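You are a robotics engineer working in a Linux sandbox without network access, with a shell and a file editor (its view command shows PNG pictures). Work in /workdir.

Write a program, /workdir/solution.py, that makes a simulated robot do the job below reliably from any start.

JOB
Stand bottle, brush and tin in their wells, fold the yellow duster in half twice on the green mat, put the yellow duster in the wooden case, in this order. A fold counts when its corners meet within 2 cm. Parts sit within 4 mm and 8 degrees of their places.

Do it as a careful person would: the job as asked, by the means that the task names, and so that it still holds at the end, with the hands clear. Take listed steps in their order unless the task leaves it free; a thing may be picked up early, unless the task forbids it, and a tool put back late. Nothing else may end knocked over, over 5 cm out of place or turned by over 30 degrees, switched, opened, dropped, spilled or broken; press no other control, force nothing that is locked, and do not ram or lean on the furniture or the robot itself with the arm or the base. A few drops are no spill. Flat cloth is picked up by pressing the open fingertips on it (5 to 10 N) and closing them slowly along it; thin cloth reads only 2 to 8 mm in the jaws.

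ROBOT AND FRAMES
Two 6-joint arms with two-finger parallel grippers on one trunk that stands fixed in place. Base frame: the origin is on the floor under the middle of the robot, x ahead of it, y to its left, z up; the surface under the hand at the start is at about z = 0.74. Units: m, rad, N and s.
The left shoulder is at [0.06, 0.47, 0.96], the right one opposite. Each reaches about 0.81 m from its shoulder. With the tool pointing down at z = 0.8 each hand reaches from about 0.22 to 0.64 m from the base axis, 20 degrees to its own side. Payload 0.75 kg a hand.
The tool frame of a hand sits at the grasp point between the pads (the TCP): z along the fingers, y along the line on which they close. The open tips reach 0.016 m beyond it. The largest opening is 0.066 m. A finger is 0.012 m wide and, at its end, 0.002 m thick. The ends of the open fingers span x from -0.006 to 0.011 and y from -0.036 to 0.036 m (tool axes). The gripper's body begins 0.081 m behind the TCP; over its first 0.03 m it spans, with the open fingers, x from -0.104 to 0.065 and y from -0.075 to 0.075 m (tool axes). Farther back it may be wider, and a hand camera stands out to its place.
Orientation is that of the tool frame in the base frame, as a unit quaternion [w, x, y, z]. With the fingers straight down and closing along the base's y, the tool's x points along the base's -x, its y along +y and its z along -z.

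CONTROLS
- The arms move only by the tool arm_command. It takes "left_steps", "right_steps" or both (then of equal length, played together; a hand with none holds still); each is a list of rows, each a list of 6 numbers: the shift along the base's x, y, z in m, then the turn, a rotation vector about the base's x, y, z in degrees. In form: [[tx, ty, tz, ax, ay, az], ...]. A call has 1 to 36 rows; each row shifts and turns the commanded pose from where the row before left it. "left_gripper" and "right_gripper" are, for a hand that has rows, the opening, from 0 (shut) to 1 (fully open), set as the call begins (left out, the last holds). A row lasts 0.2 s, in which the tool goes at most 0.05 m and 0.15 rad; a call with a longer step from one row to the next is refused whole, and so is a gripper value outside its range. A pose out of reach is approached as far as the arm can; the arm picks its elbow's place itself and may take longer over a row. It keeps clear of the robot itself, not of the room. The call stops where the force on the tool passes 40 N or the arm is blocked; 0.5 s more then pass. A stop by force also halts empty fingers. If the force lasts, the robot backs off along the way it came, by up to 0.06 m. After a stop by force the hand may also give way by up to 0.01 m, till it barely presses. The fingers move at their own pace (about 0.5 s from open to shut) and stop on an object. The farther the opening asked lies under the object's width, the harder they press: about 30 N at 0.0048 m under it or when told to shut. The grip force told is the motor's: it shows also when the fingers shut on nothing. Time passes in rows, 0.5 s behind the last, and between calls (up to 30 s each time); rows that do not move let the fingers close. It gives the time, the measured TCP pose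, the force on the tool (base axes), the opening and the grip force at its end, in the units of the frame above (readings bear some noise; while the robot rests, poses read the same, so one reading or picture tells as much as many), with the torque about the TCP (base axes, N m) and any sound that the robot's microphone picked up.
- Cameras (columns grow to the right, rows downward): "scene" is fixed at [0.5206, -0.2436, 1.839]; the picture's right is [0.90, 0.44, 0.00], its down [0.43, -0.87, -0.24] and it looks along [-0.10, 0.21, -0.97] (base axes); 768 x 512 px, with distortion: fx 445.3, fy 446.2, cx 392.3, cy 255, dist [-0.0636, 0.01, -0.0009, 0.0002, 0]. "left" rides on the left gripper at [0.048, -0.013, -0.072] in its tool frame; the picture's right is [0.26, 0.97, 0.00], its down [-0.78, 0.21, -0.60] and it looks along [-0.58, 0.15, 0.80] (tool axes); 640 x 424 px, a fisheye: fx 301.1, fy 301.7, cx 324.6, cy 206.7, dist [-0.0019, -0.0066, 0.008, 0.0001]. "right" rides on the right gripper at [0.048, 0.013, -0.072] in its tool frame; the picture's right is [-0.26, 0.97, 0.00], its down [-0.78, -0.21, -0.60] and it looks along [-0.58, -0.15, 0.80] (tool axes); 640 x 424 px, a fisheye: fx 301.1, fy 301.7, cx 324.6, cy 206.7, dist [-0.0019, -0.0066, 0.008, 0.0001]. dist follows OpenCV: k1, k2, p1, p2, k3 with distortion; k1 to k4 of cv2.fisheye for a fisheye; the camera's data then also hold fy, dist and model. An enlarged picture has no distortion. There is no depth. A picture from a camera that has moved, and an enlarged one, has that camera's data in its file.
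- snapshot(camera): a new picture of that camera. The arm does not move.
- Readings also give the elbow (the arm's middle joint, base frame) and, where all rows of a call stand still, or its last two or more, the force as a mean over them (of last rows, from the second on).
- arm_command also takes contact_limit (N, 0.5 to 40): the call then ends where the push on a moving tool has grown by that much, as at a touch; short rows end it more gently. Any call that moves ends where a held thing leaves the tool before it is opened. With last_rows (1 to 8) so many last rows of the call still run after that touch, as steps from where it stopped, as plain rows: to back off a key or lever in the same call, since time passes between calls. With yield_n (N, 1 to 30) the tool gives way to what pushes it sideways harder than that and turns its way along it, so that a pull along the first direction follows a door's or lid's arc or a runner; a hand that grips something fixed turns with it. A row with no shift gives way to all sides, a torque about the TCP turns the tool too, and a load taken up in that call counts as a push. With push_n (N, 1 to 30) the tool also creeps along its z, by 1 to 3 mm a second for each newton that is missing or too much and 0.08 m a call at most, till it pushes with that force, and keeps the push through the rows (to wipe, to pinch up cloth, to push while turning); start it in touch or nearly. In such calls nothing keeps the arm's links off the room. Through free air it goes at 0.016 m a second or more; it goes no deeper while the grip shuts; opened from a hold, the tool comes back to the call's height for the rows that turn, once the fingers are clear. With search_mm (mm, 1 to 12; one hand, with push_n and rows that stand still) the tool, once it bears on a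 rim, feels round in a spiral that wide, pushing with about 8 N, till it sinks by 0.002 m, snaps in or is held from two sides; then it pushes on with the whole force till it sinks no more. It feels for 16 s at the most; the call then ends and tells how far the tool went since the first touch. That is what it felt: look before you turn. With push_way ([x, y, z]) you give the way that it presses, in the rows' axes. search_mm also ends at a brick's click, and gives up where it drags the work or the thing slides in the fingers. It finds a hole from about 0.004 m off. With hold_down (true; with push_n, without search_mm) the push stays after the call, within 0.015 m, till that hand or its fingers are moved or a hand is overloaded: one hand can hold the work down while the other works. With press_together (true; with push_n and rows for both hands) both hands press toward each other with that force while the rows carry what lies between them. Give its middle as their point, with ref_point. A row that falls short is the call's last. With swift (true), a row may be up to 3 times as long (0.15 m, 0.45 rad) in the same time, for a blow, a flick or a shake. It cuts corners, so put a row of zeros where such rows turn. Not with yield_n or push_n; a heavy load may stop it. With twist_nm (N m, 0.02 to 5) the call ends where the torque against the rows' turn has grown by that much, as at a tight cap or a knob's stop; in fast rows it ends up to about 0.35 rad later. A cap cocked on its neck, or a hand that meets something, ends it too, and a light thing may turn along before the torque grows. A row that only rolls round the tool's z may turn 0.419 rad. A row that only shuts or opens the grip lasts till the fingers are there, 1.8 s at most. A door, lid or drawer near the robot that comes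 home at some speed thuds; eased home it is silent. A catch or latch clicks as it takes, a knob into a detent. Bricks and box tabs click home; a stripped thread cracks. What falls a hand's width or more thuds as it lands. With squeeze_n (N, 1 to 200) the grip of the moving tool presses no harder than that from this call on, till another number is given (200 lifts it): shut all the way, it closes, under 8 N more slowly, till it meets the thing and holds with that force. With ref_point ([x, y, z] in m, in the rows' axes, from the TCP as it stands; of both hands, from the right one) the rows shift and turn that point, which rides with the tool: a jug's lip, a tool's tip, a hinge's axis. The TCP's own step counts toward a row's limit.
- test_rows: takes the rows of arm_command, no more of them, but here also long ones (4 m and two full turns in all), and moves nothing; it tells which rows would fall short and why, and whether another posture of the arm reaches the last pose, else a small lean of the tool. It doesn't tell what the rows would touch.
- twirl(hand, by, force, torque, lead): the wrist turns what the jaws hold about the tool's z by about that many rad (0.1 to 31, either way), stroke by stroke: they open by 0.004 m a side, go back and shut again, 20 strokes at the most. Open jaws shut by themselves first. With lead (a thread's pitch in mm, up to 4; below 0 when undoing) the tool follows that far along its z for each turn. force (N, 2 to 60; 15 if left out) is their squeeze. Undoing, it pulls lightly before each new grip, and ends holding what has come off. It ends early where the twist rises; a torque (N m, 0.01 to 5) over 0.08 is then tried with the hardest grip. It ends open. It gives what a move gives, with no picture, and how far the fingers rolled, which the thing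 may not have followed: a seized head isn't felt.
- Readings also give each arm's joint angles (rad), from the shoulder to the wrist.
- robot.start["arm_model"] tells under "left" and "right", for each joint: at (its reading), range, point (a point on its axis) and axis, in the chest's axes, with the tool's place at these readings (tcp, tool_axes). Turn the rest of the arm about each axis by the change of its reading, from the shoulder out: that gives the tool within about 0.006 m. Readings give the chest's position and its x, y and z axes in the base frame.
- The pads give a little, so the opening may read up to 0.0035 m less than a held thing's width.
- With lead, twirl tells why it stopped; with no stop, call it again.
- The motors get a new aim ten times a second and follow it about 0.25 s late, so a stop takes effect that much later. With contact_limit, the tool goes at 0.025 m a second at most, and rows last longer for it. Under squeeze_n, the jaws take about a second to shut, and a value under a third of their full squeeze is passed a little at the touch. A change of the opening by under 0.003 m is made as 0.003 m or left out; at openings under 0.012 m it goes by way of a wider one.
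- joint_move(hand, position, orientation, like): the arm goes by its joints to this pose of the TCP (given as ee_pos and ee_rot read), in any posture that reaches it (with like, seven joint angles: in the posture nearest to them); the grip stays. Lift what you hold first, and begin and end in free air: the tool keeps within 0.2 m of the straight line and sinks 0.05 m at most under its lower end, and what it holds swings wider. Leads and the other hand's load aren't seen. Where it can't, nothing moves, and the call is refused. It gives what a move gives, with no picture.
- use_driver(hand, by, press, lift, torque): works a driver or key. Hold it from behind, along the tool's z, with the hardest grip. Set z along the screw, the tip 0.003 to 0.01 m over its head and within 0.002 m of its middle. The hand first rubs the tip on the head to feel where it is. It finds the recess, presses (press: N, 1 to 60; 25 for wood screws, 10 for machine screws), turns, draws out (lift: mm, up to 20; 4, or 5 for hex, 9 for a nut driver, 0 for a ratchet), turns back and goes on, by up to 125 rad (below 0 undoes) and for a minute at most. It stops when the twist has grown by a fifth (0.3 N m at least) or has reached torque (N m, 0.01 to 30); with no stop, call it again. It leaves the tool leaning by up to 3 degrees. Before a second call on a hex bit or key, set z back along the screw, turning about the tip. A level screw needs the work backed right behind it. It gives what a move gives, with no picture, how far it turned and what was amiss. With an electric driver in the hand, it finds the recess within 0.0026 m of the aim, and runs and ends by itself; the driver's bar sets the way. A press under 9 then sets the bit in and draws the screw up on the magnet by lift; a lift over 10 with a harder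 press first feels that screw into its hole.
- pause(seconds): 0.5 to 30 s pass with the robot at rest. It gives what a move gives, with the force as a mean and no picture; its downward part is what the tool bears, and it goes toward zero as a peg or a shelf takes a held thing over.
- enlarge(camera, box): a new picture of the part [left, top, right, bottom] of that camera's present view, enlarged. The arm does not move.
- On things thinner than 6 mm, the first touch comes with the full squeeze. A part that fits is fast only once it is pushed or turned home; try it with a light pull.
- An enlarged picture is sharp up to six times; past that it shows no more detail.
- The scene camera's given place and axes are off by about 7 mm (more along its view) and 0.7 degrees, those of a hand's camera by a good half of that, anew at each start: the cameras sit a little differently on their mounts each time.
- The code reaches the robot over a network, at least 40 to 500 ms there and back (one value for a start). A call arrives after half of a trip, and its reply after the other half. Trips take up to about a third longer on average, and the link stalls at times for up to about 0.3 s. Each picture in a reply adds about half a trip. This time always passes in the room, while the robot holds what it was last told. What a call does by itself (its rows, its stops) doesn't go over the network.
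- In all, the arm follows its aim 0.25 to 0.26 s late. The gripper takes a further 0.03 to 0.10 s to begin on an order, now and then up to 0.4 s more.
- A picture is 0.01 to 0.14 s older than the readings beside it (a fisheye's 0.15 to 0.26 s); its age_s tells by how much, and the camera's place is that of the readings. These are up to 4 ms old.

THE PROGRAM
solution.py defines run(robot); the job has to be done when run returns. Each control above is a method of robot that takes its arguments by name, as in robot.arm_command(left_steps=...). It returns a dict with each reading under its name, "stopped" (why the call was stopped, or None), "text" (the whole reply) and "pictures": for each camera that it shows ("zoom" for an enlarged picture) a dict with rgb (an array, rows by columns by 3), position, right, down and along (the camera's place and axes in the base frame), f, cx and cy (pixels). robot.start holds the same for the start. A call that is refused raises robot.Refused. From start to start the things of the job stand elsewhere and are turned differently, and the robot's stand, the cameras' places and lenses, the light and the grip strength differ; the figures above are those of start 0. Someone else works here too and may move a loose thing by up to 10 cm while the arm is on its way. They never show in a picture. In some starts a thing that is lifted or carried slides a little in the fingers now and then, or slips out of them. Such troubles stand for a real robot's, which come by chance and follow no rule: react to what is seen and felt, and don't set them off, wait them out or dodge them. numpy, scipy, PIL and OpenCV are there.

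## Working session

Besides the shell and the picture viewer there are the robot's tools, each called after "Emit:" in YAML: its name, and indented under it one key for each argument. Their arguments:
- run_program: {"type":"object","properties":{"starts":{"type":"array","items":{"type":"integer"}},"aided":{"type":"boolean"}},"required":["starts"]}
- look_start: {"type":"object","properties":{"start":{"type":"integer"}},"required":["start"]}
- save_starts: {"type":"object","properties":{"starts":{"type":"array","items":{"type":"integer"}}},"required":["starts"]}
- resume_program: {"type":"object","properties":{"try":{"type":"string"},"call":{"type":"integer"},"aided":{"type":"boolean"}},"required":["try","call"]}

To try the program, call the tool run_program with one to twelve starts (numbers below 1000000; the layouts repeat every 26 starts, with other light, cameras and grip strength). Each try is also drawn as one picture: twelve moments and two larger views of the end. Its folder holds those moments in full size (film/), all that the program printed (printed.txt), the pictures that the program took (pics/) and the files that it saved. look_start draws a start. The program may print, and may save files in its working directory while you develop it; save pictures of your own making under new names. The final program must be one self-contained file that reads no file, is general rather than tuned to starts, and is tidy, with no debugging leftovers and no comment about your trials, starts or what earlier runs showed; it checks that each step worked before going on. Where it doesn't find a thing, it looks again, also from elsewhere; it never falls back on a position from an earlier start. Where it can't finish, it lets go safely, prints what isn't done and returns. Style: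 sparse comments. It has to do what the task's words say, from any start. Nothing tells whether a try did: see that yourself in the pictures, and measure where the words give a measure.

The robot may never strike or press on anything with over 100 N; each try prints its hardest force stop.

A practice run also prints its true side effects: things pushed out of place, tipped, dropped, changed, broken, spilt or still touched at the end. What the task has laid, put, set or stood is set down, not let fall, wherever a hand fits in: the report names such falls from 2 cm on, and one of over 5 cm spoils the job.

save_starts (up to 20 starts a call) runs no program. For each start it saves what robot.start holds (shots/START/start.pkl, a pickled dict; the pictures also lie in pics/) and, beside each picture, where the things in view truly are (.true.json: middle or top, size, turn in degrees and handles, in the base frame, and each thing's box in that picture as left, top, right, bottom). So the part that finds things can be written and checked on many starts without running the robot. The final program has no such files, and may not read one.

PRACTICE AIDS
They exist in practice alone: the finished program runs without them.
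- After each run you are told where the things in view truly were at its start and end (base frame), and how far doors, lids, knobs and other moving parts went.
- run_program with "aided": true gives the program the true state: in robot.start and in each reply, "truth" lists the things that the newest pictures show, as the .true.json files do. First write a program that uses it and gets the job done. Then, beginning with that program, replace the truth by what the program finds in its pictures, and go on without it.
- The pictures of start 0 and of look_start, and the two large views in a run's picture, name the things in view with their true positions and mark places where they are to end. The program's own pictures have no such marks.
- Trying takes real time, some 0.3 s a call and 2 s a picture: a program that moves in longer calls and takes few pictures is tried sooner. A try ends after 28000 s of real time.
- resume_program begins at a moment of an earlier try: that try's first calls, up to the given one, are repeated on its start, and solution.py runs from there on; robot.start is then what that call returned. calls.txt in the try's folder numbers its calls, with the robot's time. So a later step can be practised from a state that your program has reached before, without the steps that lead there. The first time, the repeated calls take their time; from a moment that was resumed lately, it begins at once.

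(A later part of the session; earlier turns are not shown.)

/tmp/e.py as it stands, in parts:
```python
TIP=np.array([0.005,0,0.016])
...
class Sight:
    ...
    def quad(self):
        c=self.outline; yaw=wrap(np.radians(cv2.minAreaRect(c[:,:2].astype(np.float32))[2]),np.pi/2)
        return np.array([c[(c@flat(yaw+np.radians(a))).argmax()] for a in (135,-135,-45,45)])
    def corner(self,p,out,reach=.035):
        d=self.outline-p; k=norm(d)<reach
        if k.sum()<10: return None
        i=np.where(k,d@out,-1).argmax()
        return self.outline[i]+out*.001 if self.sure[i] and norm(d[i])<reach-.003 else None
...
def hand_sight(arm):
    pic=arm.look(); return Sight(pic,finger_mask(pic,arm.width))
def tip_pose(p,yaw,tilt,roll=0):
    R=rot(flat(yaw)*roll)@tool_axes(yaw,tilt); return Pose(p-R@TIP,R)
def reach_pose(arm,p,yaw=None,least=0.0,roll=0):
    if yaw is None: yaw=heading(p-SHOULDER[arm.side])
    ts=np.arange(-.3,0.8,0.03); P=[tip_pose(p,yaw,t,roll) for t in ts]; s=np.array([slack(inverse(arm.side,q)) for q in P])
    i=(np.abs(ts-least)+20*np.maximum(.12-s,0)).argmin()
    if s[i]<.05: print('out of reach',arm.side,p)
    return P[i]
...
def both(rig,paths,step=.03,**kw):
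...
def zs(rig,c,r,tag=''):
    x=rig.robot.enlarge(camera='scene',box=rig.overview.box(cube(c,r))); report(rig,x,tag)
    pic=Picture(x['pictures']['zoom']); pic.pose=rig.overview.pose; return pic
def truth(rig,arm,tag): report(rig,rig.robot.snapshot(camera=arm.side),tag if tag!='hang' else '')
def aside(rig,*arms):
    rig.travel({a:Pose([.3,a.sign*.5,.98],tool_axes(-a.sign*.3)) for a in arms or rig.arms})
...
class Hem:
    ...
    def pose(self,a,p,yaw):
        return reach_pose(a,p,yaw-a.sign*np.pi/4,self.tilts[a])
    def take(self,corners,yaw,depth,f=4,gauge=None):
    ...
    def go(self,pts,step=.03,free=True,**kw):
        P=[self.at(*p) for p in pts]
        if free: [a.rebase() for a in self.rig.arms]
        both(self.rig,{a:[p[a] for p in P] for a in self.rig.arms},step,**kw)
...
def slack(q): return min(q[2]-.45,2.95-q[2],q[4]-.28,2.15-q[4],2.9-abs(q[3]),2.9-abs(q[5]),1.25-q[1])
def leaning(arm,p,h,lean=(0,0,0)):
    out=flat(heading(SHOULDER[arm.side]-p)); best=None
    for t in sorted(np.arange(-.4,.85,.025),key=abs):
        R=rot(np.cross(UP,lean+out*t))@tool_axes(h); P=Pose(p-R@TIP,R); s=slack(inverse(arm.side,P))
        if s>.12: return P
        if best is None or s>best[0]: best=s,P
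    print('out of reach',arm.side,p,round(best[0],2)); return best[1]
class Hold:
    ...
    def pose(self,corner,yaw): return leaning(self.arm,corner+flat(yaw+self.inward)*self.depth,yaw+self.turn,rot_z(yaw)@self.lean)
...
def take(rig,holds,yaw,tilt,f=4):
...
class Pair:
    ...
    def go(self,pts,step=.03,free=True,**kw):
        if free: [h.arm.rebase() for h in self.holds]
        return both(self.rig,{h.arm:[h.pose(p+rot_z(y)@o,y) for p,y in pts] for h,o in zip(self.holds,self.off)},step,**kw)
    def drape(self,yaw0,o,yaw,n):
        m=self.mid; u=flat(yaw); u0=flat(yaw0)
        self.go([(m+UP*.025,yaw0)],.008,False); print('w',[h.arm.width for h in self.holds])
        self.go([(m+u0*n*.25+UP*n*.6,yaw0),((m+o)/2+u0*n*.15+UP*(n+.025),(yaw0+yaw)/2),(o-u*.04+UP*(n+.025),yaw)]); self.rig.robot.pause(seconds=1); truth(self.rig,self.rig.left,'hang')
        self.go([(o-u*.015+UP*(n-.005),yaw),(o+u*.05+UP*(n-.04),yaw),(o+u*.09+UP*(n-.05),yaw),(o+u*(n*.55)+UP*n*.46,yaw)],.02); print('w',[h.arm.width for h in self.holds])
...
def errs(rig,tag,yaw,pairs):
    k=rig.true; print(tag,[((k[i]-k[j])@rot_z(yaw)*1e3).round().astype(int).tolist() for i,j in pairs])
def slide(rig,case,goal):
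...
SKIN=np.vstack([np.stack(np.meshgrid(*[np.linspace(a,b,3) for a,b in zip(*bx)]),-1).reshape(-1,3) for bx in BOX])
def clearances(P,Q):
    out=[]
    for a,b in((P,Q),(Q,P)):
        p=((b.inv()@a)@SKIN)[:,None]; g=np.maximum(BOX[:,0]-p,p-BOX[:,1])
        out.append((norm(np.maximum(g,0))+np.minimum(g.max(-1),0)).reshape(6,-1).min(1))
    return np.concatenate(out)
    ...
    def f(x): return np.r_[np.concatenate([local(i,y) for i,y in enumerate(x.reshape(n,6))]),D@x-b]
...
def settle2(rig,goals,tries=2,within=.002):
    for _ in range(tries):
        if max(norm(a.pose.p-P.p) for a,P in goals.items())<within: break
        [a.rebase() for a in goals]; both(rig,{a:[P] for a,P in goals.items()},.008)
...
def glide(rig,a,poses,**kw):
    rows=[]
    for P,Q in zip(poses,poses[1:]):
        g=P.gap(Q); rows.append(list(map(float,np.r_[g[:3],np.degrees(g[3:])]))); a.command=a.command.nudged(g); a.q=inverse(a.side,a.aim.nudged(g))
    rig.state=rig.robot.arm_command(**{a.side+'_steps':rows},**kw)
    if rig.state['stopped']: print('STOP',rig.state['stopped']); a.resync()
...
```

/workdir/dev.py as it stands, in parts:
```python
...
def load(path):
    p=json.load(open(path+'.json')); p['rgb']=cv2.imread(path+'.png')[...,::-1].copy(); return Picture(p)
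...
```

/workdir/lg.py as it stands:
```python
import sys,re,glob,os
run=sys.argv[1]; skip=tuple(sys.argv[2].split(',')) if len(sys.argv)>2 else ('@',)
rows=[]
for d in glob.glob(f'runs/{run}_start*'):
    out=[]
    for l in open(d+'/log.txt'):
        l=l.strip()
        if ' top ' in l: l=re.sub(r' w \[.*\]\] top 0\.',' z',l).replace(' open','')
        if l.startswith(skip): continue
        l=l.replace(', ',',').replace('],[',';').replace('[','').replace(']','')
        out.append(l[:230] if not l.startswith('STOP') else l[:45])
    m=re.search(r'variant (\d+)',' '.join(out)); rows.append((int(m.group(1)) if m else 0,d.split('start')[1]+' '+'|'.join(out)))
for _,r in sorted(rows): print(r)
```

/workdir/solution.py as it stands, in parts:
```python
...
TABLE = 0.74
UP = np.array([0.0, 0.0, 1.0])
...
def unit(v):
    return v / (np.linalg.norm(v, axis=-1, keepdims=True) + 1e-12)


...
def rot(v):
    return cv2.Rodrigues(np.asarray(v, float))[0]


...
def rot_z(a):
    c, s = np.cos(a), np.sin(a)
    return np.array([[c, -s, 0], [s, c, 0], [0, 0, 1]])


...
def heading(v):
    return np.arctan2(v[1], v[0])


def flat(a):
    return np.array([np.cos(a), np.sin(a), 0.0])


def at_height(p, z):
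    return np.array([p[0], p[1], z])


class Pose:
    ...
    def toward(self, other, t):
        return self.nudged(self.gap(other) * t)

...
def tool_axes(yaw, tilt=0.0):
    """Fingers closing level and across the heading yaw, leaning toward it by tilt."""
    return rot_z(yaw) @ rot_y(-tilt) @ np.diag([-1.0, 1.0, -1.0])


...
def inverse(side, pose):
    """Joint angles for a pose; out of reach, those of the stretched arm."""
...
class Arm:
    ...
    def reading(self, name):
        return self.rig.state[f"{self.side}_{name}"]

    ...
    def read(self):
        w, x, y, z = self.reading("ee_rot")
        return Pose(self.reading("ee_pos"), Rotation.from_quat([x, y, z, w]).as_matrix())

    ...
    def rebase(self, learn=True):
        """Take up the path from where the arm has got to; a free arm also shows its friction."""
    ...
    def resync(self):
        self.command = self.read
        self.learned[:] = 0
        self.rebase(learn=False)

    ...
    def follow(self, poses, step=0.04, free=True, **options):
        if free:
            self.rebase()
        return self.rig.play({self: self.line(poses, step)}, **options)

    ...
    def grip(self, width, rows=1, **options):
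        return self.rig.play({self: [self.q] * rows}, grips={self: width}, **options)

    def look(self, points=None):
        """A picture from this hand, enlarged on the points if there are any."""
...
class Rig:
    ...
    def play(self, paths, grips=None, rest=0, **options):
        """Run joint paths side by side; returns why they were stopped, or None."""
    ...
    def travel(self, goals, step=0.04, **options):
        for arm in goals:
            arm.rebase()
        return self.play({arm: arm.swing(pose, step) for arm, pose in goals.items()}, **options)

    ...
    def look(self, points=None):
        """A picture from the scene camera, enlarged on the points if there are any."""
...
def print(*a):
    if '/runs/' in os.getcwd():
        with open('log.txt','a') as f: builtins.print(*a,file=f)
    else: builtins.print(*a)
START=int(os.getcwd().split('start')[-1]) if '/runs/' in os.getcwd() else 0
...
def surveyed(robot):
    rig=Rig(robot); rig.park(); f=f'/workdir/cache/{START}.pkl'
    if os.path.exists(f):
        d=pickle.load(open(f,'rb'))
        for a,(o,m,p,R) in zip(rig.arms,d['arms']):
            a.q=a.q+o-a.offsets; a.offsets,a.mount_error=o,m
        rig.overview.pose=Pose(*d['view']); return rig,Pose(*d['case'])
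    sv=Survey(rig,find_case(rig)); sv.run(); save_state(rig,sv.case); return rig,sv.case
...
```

```bash
cd /workdir && sed -i 's/l\[:130\]/l[:230]/' lg.py; python3 lg.py 031 "tip,push,shut,open,moved,w ,hang,FOLD1"; ls runs/031_start2/pics | grep png | tr '\n' ' '
```

```text
2 variant 0 0.004 0 0.032|e1 -2,-6,3;5,5,2|take 32,-6 z3.1 r-0.2 F5,8 / 31,-1 z3.1 r-0.2 F0,8 / 30,5 z3.2 r-0.4 F-3,9 / 29,12 z3.1 r-0.3 F0,7 / 28,16 z3.3 r-0.5 F-4,9 / 28,22 z3.2 r-0.6 F-6,8 / 28,26 z2.9 r-0.6 F-6,8 0.0017|lift -6,2,3;26,-21,33|held -7,4,3;-54,-24,43;-111,48,2|FOLD2 z774 0.35 AD 8 BC 101 max 135|e2 -6,5,2;-36,7,17;-126,50,2
8 variant 1 0.004 3 0.032|e1 10,2,3;5,11,2|take 32,-6 z-0.1 r3.0 F1,6 / 27,-4 z-0.0 r2.8 F-3,7 / 24,-2 z-0.0 r2.6 F-8,10 / 28,10 z0.4 r2.6 F-8,6 / 32,19 z1.1 r2.4 F-6,5 / 34,28 z1.2 r2.6 F-4,4 / 33,31 z1.3 r2.7 F-5,6 0.0018|lift -16,18,1;3,-14,5|held -11,20,1;-42,-31,23;-35,-12,12|FOLD2 z773 0.3 AD 22 BC 51 max 54|e2 -12,19,1;30,-14,9;-20,-6,5
10 variant 2 0.004 6 0.032|e1 -3,-6,4;1,4,3|STOP stopped in row 3 (left hand): the held t|take 30,-7 z3.5 r5.6 F-10,9 / 28,-4 z3.4 r5.4 F-16,7 / 23,-3 z3.3 r4.9 F-18,5 / 24,5 z3.3 r4.6 F-15,4 / 31,18 z4.2 r5.4 F-2,-2 / 27,21 z4.5 r5.3 F-12,-1 / 25,24 z4.7 r5.3 F-13,-1 0.0016|lift -7,3,4;10,3,35|held -7,6,3;-19,3,23;-147,62,0|FOLD2 z768 0.37 AD 9 BC 147 max 159|e2 -7,6,3;-15,-1,13;-147,62,0
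3 variant 3 0.004 0 0.048|STOP stopped in row 3 (right hand): the held |e1 2,14,-9;-67,168,1|STOP stopped in row 3 (left hand): the held t|take 46,-8 z2.3 r-0.4 F-8,10 / 43,-1 z2.6 r-0.4 F-12,9 / 43,7 z2.9 r-1.1 F-9,5 / 42,16 z2.7 r-1.1 F-15,5 / 44,26 z2.6 r-1.2 F-14,5 / 44,35 z3.1 r-1.5 F-1,-3 / 41,38 z3.1 r-1.3 F-5,-3 0.0026|lift 14,7,-14;166,75,1|held 29,7,-17;24,52,-16;-145,-23,-17|FOLD2 z788 0.34 AD 36 BC 193 max 202|e2 32,6,-15;3,76,-14;-168,-13,-15
13 variant 4 0.004 3 0.048|e1 9,5,2;-4,15,0|STOP stopped in row 2 (left hand): the held t|take 50,-4 z2.0 r3.1 F5,4 / 44,-2 z2.1 r2.2 F-2,4 / 39,3 z2.0 r1.9 F-14,4 / 43,16 z2.5 r2.2 F2,-1 / 38,22 z2.5 r2.0 F-9,0 / 43,33 z2.9 r1.9 F-9,0 / 43,40 z3.1 r2.0 F-10,0 0.0023|lift 5,-8,2;16,14,27|held 15,-8,2;-25,-13,43;-50,-17,15|FOLD2 z764 0.29 AD 16 BC 20 max 42|e2 14,-6,1;-1,-13,16;-19,-18,23|take -0.  0. -0.0 F 2.2 15.9 14.9 0.0021|29.0|z4 63,75,82,48|CASE z775 0.24 AD 20 BC 15 max 47|e3 15,-6,12;-15,5,18;-30,8,17
22 variant 5 0.004 6 0.048|e1 -6,-8,2;5,5,10|take 43,-10 z4.6 r5.9 F-1,7 / 36,-9 z4.4 r5.3 F-11,6 / 29,-8 z4.1 r4.7 F-15,5 / 24,-4 z4.1 r4.2 F-19,3 / 28,11 z4.3 r4.2 F-19,2 / 51,41 z4.4 r5.0 F-11,0 / 51,49 z5.0 r5.3 F-8,2 0.0021|lift -7,7,2;-2,3,0|held -7,8,3;-33,-11,23;-48,-9,22|FOLD2 z776 0.29 AD 10 BC 16 max 36|e2 -7,8,1;-19,-14,9;-34,-9,7|take 3.1 1.9 2.0 F 2.7 9.4 8.9 0.0025|29.0|z4 77,75,70,55|CASE z78 0.27 AD 27 BC 16 max 37|e3 13,-3,23;-10,-11,21;-21,-10,9
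28 variant 6 0.01 0 0.032|e1 -3,-4,5;9,7,3|take 30,-8 z3.5 r-0.3 F-8,11 / 30,-2 z3.8 r-0.8 F-12,10 / 29,4 z3.9 r-1.0 F-12,10 / 32,14 z3.6 r-0.8 F-11,9 / 32,20 z3.7 r-1.0 F-11,7 / 32,26 z3.6 r-0.7 F-6,6 / 31,29 z3.5 r-0.7 F-6,6 0.0019|lift -5,7,5;31,-31,25|held 10,3,4;-35,-31,32;-130,68,0|FOLD2 z777 0.38 AD 12 BC 158 max 160|e2 10,4,3;-3,-15,13;-135,70,0
34 variant 7 0.01 3 0.032|stall 0.0018,0.0598|retry right 0.0 -3.1,-1.5,4.4|stall 0.0425|e1 -4,-18,17;10,5,1|take 32,-5 z-0.9 r3.2 F-2,10 / 28,-4 z-0.5 r2.5 F-7,11 / 27,2 z-0.7 r2.5 F-8,8 / 31,13 z-0.3 r2.6 F-9,7 / 33,20 z0.0 r2.5 F-5,8 / 35,29 z0.0 r2.7 F-6,7 / 35,33 z0.3 r2.8 F-5,8 0.0022|lift -18,7,16;8,-3,-6|held -14,8,6;-27,-15,41;-35,-10,46|FOLD2 z774 0.28 AD 23 BC 34 max 49|e2 -19,13,0;17,-19,12;8,13,3|STOP stopped in row 1 (left hand): the force |stall 0.0565|take 1.7 1.1 1.3 F 2.6 12.7 0.2 0.0022|25.0|z4 5,82,84,1|CASE z781 0.41 AD 26 BC 17 max 229|e3 18,-18,5;212,85,13;205,100,14
36 variant 8 0.01 6 0.032|e1 -3,-8,4;1,6,3|STOP stopped in row 3 (left hand): the held t|take 30,-6 z1.7 r6.1 F-1,14 / 26,-6 z1.6 r5.3 F-12,10 / 20,-6 z1.6 r4.5 F-17,6 / 18,-4 z1.6 r4.2 F-22,4 / 37,27 z2.5 r5.0 F-7,-1 / 36,29 z3.3 r5.1 F-4,-4 / 30,28 z5.9 r5.0 F0,-3 0.0016|lift -6,7,3;19,-18,49|held -5,8,2;-33,-18,42;-191,52,0|FOLD2 z773 0.38 AD 10 BC 193 max 198|e2 -5,8,3;-12,-18,12;-191,52,0
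29 variant 9 0.01 0 0.048|e1 9,3,2;6,12,10|take 48,-6 z0.3 r-0.0 F0,10 / 46,1 z0.5 r-0.3 F-2,13 / 45,9 z0.7 r-0.6 F-4,10 / 46,19 z0.9 r-0.4 F-4,8 / 46,29 z0.8 r-0.4 F-3,8 / 46,37 z0.8 r-0.5 F-5,9 / 44,42 z0.5 r-0.6 F-5,8 0.0023|lift 4,-8,3;30,-21,19|held 1,-5,3;-57,-27,32;-153,55,0|FOLD2 z77 0.39 AD 6 BC 182 max 182|e2 5,-3,0;12,-9,12;-164,36,0
39 variant 10 0.01 3 0.048|e1 0,0,3;-4,8,4|STOP stopped in row 3 (left hand): the held t|take 48,-5 z1.3 r3.1 F0,13 / 42,-4 z1.4 r2.3 F-7,15 / 34,0 z1.4 r1.8 F-1,0 / 32,6 z1.8 r1.4 F-7,2 / 36,18 z2.0 r1.4 F-7,0 / 40,31 z2.0 r1.5 F-7,1 / 41,37 z2.3 r1.3 F-7,0 0.004|lift -5,9,1;-5,-7,22|held -1,9,2;-58,-16,25;-46,-9,11|FOLD2 z771 0.29 AD 10 BC 20 max 35|e2 0,10,1;20,-16,10;3,-14,18|STOP stopped in row 3 (left hand): the force |take 0.  0.1 0.3 F 2.3 15.2 2.8 0.0013|20.0|z4 64,75,86,1|CASE z803 0.3 AD 226 BC 52 max 227|e3 197,110,-19;205,97,-7;169,133,1
48 variant 11 0.01 6 0.048|e1 -10,-14,2;-3,1,5|STOP stopped in row 3 (left hand): the held t|take 45,-8 z2.6 r6.0 F-3,12 / 39,-7 z2.3 r5.1 F-15,8 / 33,-4 z2.3 r4.1 F-20,4 / 34,6 z2.4 r3.9 F-21,3 / 37,19 z2.2 r4.2 F-20,5 / 53,44 z2.5 r4.6 F-8,-3 / 47,44 z4.8 r4.8 F-1,-4 0.0032|lift -12,13,1;-21,-2,5|held -8,12,1;-73,-9,26;-52,-12,22|FOLD2 z767 0.28 AD 17 BC 20 max 32|e2 -9,15,0;-14,-3,18;-30,-5,7|STOP stopped in row 1 (left hand): the force |stall 0.0594|take -0.6 -0.7 -0.3 F 2.1 12.7 0.3 0.0023|26.0|z4 76,98,89,66|CASE z813 0.24 AD 123 BC 29 max 123|e3 112,47,21;100,-9,-1;94,-12,27
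000_left.png 000_right.png 000_scene.png 012_zoom.png 015_left.png 016_right.png 027_left.png 030_zoom.png 032_left.png 042_zoom.png 046_left.png 047_right.png 052_zoom.png 055_zoom.png 057_zoom.png 060_zoom.png 062_zoom.png 064_zoom.png 066_zoom.png 071_left.png 077_left.png 079_left.png 083_zoom.png 
```

```bash
cd /workdir && cat > film.py <<'E'
import sys,glob,json,cv2,numpy as np
run,w=sys.argv[1],int(sys.argv[2]); rows=[]
for s in sys.argv[3:]:
    fs=[f for f in sorted(glob.glob(f'runs/{run}_start{s}/pics/*zoom.png')) if json.load(open(f[:-3]+'json'))['position'][2]<1.3]
    ims=[cv2.imread(f) for f in fs]; ims=[cv2.resize(((i/255.)**.6*255).astype(np.uint8),(w,w*2//3),interpolation=cv2.INTER_AREA) for i in ims]
    cv2.putText(ims[0],s,(3,12),0,.45,(255,0,255),1); rows.append(ims)
n=max(map(len,rows)); cv2.imwrite('v/a.png',np.vstack([np.hstack(r+[r[0]*0]*(n-len(r))) for r in rows]))
E
python3 film.py 031 250 2 8 10 22 29 39
```

```text
(no output)
```

View /workdir/v/a.png

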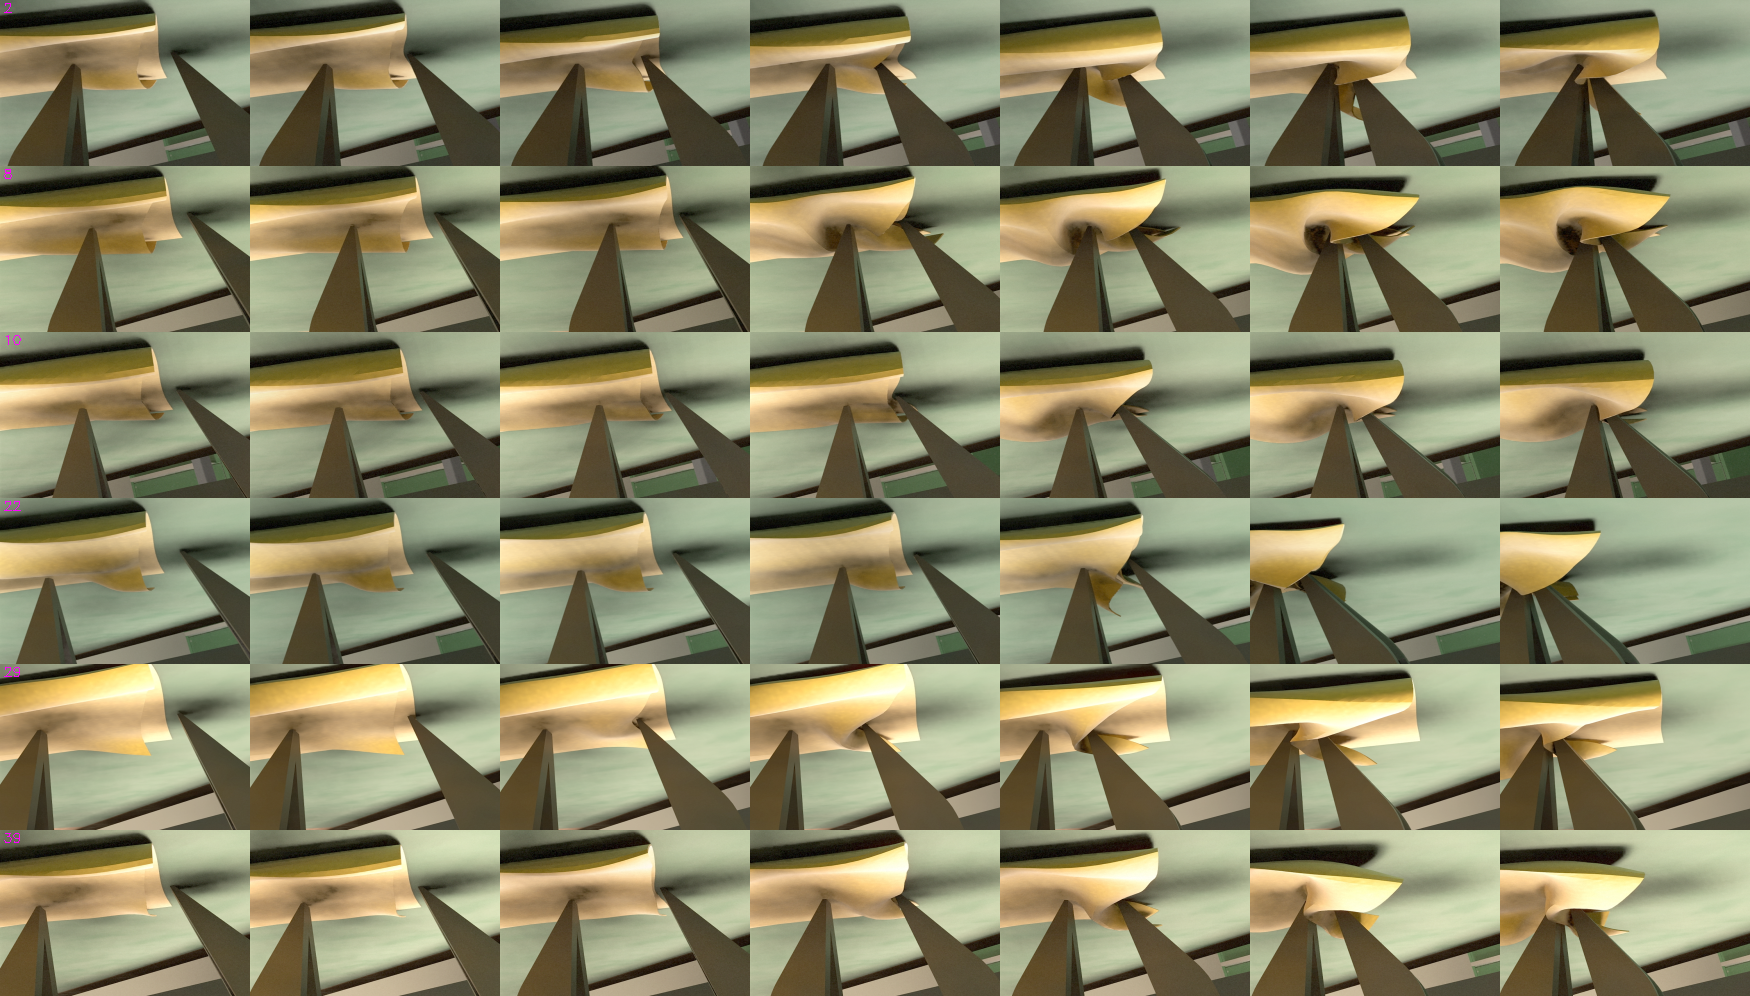

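```bash
cd /workdir && cat > cl9.py <<'E'
def lowest(P): return (P@SKIN[:81])[:,2].min()-TABLE
def scoop_at(rig,a,P,op,depth=.004,more=np.zeros(3)):
    a.rebase(); a.follow([P+UP*.035,P+UP*.014],.03,grips={a:op}); a.follow([P+UP*.012,P+UP*.004],.004); a.rebase()
    f0=a.reading('force')[2]; S=a.pose; glide(rig,a,[S.toward(P-UP*depth,t) for t in (0,.33,.67,1,1,1)]); z=(a.pose@TIP)[2]-TABLE; f1=a.reading('force')[2]
    for _ in range(3):
        glide(rig,a,[P+more*t for t in (0,.25,.5,.75,1,1,1,1)],squeeze_n=30,**{a.side+'_gripper':0})
        if a.width<.012: break
        more=more*0
    print('scoop z%.1f F%.0f w%.4f'%(z*1e3,f1-f0,a.width)); a.resync(); return at_height(a.pose@TIP,TABLE)
def tilt_flip_path(p,e,s,v,R0,R1,high,out,z1,n=10):
    P=[]
    for t in np.linspace(0,1,n+1)[1:]:
        R=Pose(p,R0).toward(Pose(p,R1),min(1,t*1.15)).R; q=p+(e-p)*(1-np.cos(t*np.pi))/2+(UP*high-v*out)*np.sin(t*np.pi)+UP*(.012+(z1-.012)*t); Q=Pose(q-R@TIP,R)
        P.append(Q+UP*max(0,.012-lowest(Q)))
    return P
def fold1(rig,d=.022,over=0,wide=.003,short=.008,o=np.array([.385,.05,TABLE])):
    L,R=rig.arms; q=np.pi/4
    A,B,C,D=k=Sight(zs(rig,[.5,-.15,TABLE],[.3,.35,0],'')).quad(); gauge=(k-rig.true).mean(0)*[1,1,0]
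    T=lambda i: at_height(rig.true[i].reshape(-1,3).mean(0)+gauge,TABLE)
    yaw=heading(D-A+C-B); H=[Hold(L,A,-q,-q,[-.1,.1],d),Hold(R,B,q,q,[-.1,-.1],d)]; take(rig,H,yaw,.15)
    P=Pair(rig,H,yaw); y=-q; P.drape(yaw,o,y,.253-d*.7); zs(rig,o+flat(y)*.06,[.2,.2,.05],'')
    m=T([2,3]); y=heading(np.cross(T(3)-T(2),UP)); u=flat(y); s=np.cross(UP,u)
    P.go([(m+u*.09+UP*.09,y),(m+u*.025+UP*.04,y)],.015); truth(rig,L,''); K=T(3)-u*(over-short)+s*wide,T(2)-u*over-s*(wide+.005); k0=rig.true
    P.go([(T([2,3])-u*over+UP*.018,y)],.01)
    settle2(rig,{h.arm:h.pose(k+UP*.014,y) for h,k in zip(H,K)})
    [a.rebase() for a in rig.arms]; both(rig,{h.arm:[h.pose(k+UP*.006,y)] for h,k in zip(H,K)},.006)
    rig.play({a:[a.q]*4 for a in rig.arms},grips={a:.02 for a in rig.arms})
    both(rig,{h.arm:[h.arm.aim-flat(y+h.inward)*.004+UP*.02,h.arm.aim+UP*.06] for h in H},.01)
    aside(rig); zs(rig,o+flat(y)*.06,[.18,.18,0],'FOLD1'); errs(rig,'e1',y,[(0,3),(1,2)])
    return T,u,s,y,o
E
cat > e24.py <<'E'
def ends(s,v,kind,t0):
    R0=tool_axes(heading(s+v),t0)
    return R0,[tool_axes(heading(s-v),-.8),rot(-v*np.sign(np.cross(v,UP)@s)*-1*1.45)@R0][kind]
def run(robot):
    rig,case=surveyed(robot); L,R=rig.arms
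    V=[2,8,10,3,13,22,28,34,36,29,39,48].index(START)
    kind=V%2; high,out=[(.115,0),(.085,.03),(.125,-.02)][V//2%3]; two=V//6; print('variant',V,kind,high,out,two)
    home=np.array([.44,.37,TABLE]); slide(rig,case,home); aside(rig)
    T,v,s,y,o=fold1(rig,.022,0,.003,0)
    s=unit(T([0,3])-T([1,2])); v=np.cross(s,UP); g=unit(s+v); K=T([1,2]); G=T([0,3]); d=.022; R0,R1=ends(s,v,kind,.75)
    rig.travel({L:reach_pose(L,K+g*d,heading(g),.3)+UP*.05},grips={L:.064},rest=1); k=hand_sight(L).corner(K,-g); K=K if k is None else k
    P=Pose(K+g*d-R0@TIP,R0); L.follow([P+UP*.04]); p=scoop_at(rig,L,P,.064); L.follow([P+UP*.012],.008,free=False)
    path=tilt_flip_path(p,G-unit(s-v)*.02,s,v,R0,R1,high,out,.015)
    if two:
        g=unit(s-v); F0=K+v*.128; Q=tip_pose(F0+g*.02,heading(-g),-.5); rig.travel({R:Q+UP*.05-g*.04},grips={R:.06}); R.follow([Q+UP*.04],rest=1)
        k=hand_sight(R).corner(F0,-g,.045); pr=(F0 if k is None else k)+g*.018; Q=tip_pose(pr,heading(-g),-.5); scoop_at(rig,R,Q,.06); R.follow([Q+UP*.012],.008,free=False)
        pathR=[leaning(R,P@TIP+v*(.1-.01*i/7)+s*.004*i,heading(-g)+.11*i,v*.55) for i,P in enumerate(path[:7])]
        print('clear',min(clearances(a,b).min() for a,b in zip(path,pathR)).round(3)); [a.rebase() for a in rig.arms]
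        both(rig,{L:path[:7],R:pathR},.015); R.follow([R.aim+v*.02],.01,grips={R:.05}); R.follow([R.aim+v*.04+UP*.04]); path=path[7:]
    else: L.follow(path[:5],.015); path=path[5:]
    rig.travel({R:tip_pose(G+v*.2-s*.1+UP*.08,heading(-v),.4)},grips={R:.066},rest=1); R.look()
    L.follow(path,.015); truth(rig,L,''); errs(rig,'held',heading(s),[(0,3),(1,3),(2,3)]); print('tip',((L.pose@TIP-T(3))@rot_z(heading(s))*1e3).round()); R.look()
    L.grip(.05,4); R.look(); Q=L.aim; L.follow([Q-Q.R[:,2]*.03,Q-Q.R[:,2]*.06+UP*.04],.01); R.look(); aside(rig)
    zs(rig,G+(v-s)*.06,[.11,.11,0],'FOLD2'); errs(rig,'e2',heading(s),[(0,3),(1,3),(2,3)])
E
cat cl2.py cl3.py cl4.py cl5.py cl6.py cl7.py cl8.py cl9.py e24.py > /tmp/e.py && ./mk.sh /tmp/e.py; cat > t27.py <<'E'
exec(open('solution.py').read())
class A: side='right'
s=flat(np.pi/4); v=np.cross(s,UP); K=np.array([.31,-.078,TABLE]); G=K+s*.285
for kind in (0,1):
    R0,R1=ends(s,v,kind,.75); print(R1[:,2]@np.c_[s,v,UP],R1[:,1]@np.c_[s,v,UP]); P=Pose(K+unit(s+v)*.022-R0@TIP,R0); print(lowest(P),(P@SKIN[:81])[:,0].min(),inverse('left',P))
    for i,P in enumerate(tilt_flip_path(K+unit(s+v)*.022,G-unit(s-v)*.02,s,v,R0,R1,.115,0,.015)):
        Q=leaning(A,P@TIP+v*(.1-.01*i/7)+s*.004*i,heading(v-s)+.11*i,v*.55) if i<7 else None
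        print((P@TIP).round(3),round(lowest(P),3),inverse('left',P).round(2),round(slack(inverse('left',P)),2),Q and (round(slack(inverse('right',Q)),2),clearances(P,Q).min().round(3)))
E
python3 t27.py
```

```text
[-0.507  0.507 -0.697] [-0.707 -0.707  0.   ]
0.01836847277737952 0.19323885542552724 [-1.34   1.116  0.928  0.852  1.079 -1.755]
[ 0.336 -0.074  0.788] 0.077 [-1.29  0.98  0.97  0.67  1.08 -1.77] 0.27 (np.float64(0.52), np.float64(0.051))
[ 0.349 -0.061  0.82 ] 0.121 [-1.21  0.86  1.04  0.5   1.05 -1.79] 0.39 (np.float64(0.51), np.float64(0.043))
[ 0.369 -0.041  0.846] 0.16 [-1.11  0.75  1.12  0.31  1.   -1.79] 0.5 (np.float64(0.44), np.float64(0.046))
[ 0.394 -0.015  0.863] 0.188 [-0.99  0.67  1.21  0.11  0.94 -1.76] 0.58 (np.float64(0.24), np.float64(0.047))
[0.422 0.013 0.868] 0.188 [-0.86  0.63  1.28 -0.11  0.89 -1.7 ] 0.61 (np.float64(0.2), np.float64(0.046))
[0.45  0.041 0.863] 0.166 [-0.73  0.62  1.34 -0.36  0.85 -1.6 ] 0.57 (np.float64(0.17), np.float64(0.052))
[0.475 0.066 0.847] 0.128 [-0.61  0.66  1.38 -0.62  0.83 -1.49] 0.55 (np.float64(0.14), np.float64(0.059))
[0.494 0.086 0.822] 0.083 [-0.51  0.72  1.42 -0.88  0.83 -1.38] 0.53 None
[0.507 0.099 0.79 ] 0.04 [-0.44  0.81  1.42 -1.07  0.83 -1.29] 0.44 None
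[0.512 0.104 0.763] 0.012 [-0.43  0.88  1.4  -1.1   0.82 -1.23] 0.37 None
[-0.668  0.482 -0.567] [ 0.085 -0.707 -0.702]
0.01836847277737952 0.19323885542552724 [-1.34   1.116  0.928  0.852  1.079 -1.755]
[ 0.336 -0.074  0.788] 0.075 [-1.29  0.92  1.1   0.72  0.96 -1.71] 0.33 (np.float64(0.52), np.float64(0.058))
[ 0.349 -0.061  0.82 ] 0.115 [-1.21  0.77  1.24  0.57  0.82 -1.62] 0.48 (np.float64(0.51), np.float64(0.053))
[ 0.369 -0.041  0.846] 0.147 [-1.1   0.65  1.35  0.34  0.7  -1.44] 0.42 (np.float64(0.44), np.float64(0.052))
[ 0.394 -0.015  0.863] 0.167 [-0.97  0.58  1.43  0.02  0.63 -1.16] 0.35 (np.float64(0.24), np.float64(0.055))
[0.422 0.013 0.868] 0.169 [-0.82  0.55  1.47 -0.35  0.62 -0.8 ] 0.34 (np.float64(0.2), np.float64(0.063))
[0.45  0.041 0.863] 0.153 [-0.68  0.59  1.48 -0.68  0.7  -0.49] 0.42 (np.float64(0.17), np.float64(0.062))
[0.475 0.066 0.847] 0.12 [-0.55  0.67  1.44 -0.92  0.82 -0.28] 0.54 (np.float64(0.14), np.float64(0.063))
[0.494 0.086 0.822] 0.077 [-0.45  0.8   1.36 -1.08  0.97 -0.15] 0.45 None
[0.507 0.099 0.79 ] 0.033 [-0.39  0.94  1.27 -1.17  1.06 -0.09] 0.31 None
[0.512 0.104 0.769] 0.012 [-0.37  0.99  1.24 -1.17  1.06 -0.06] 0.26 None
```

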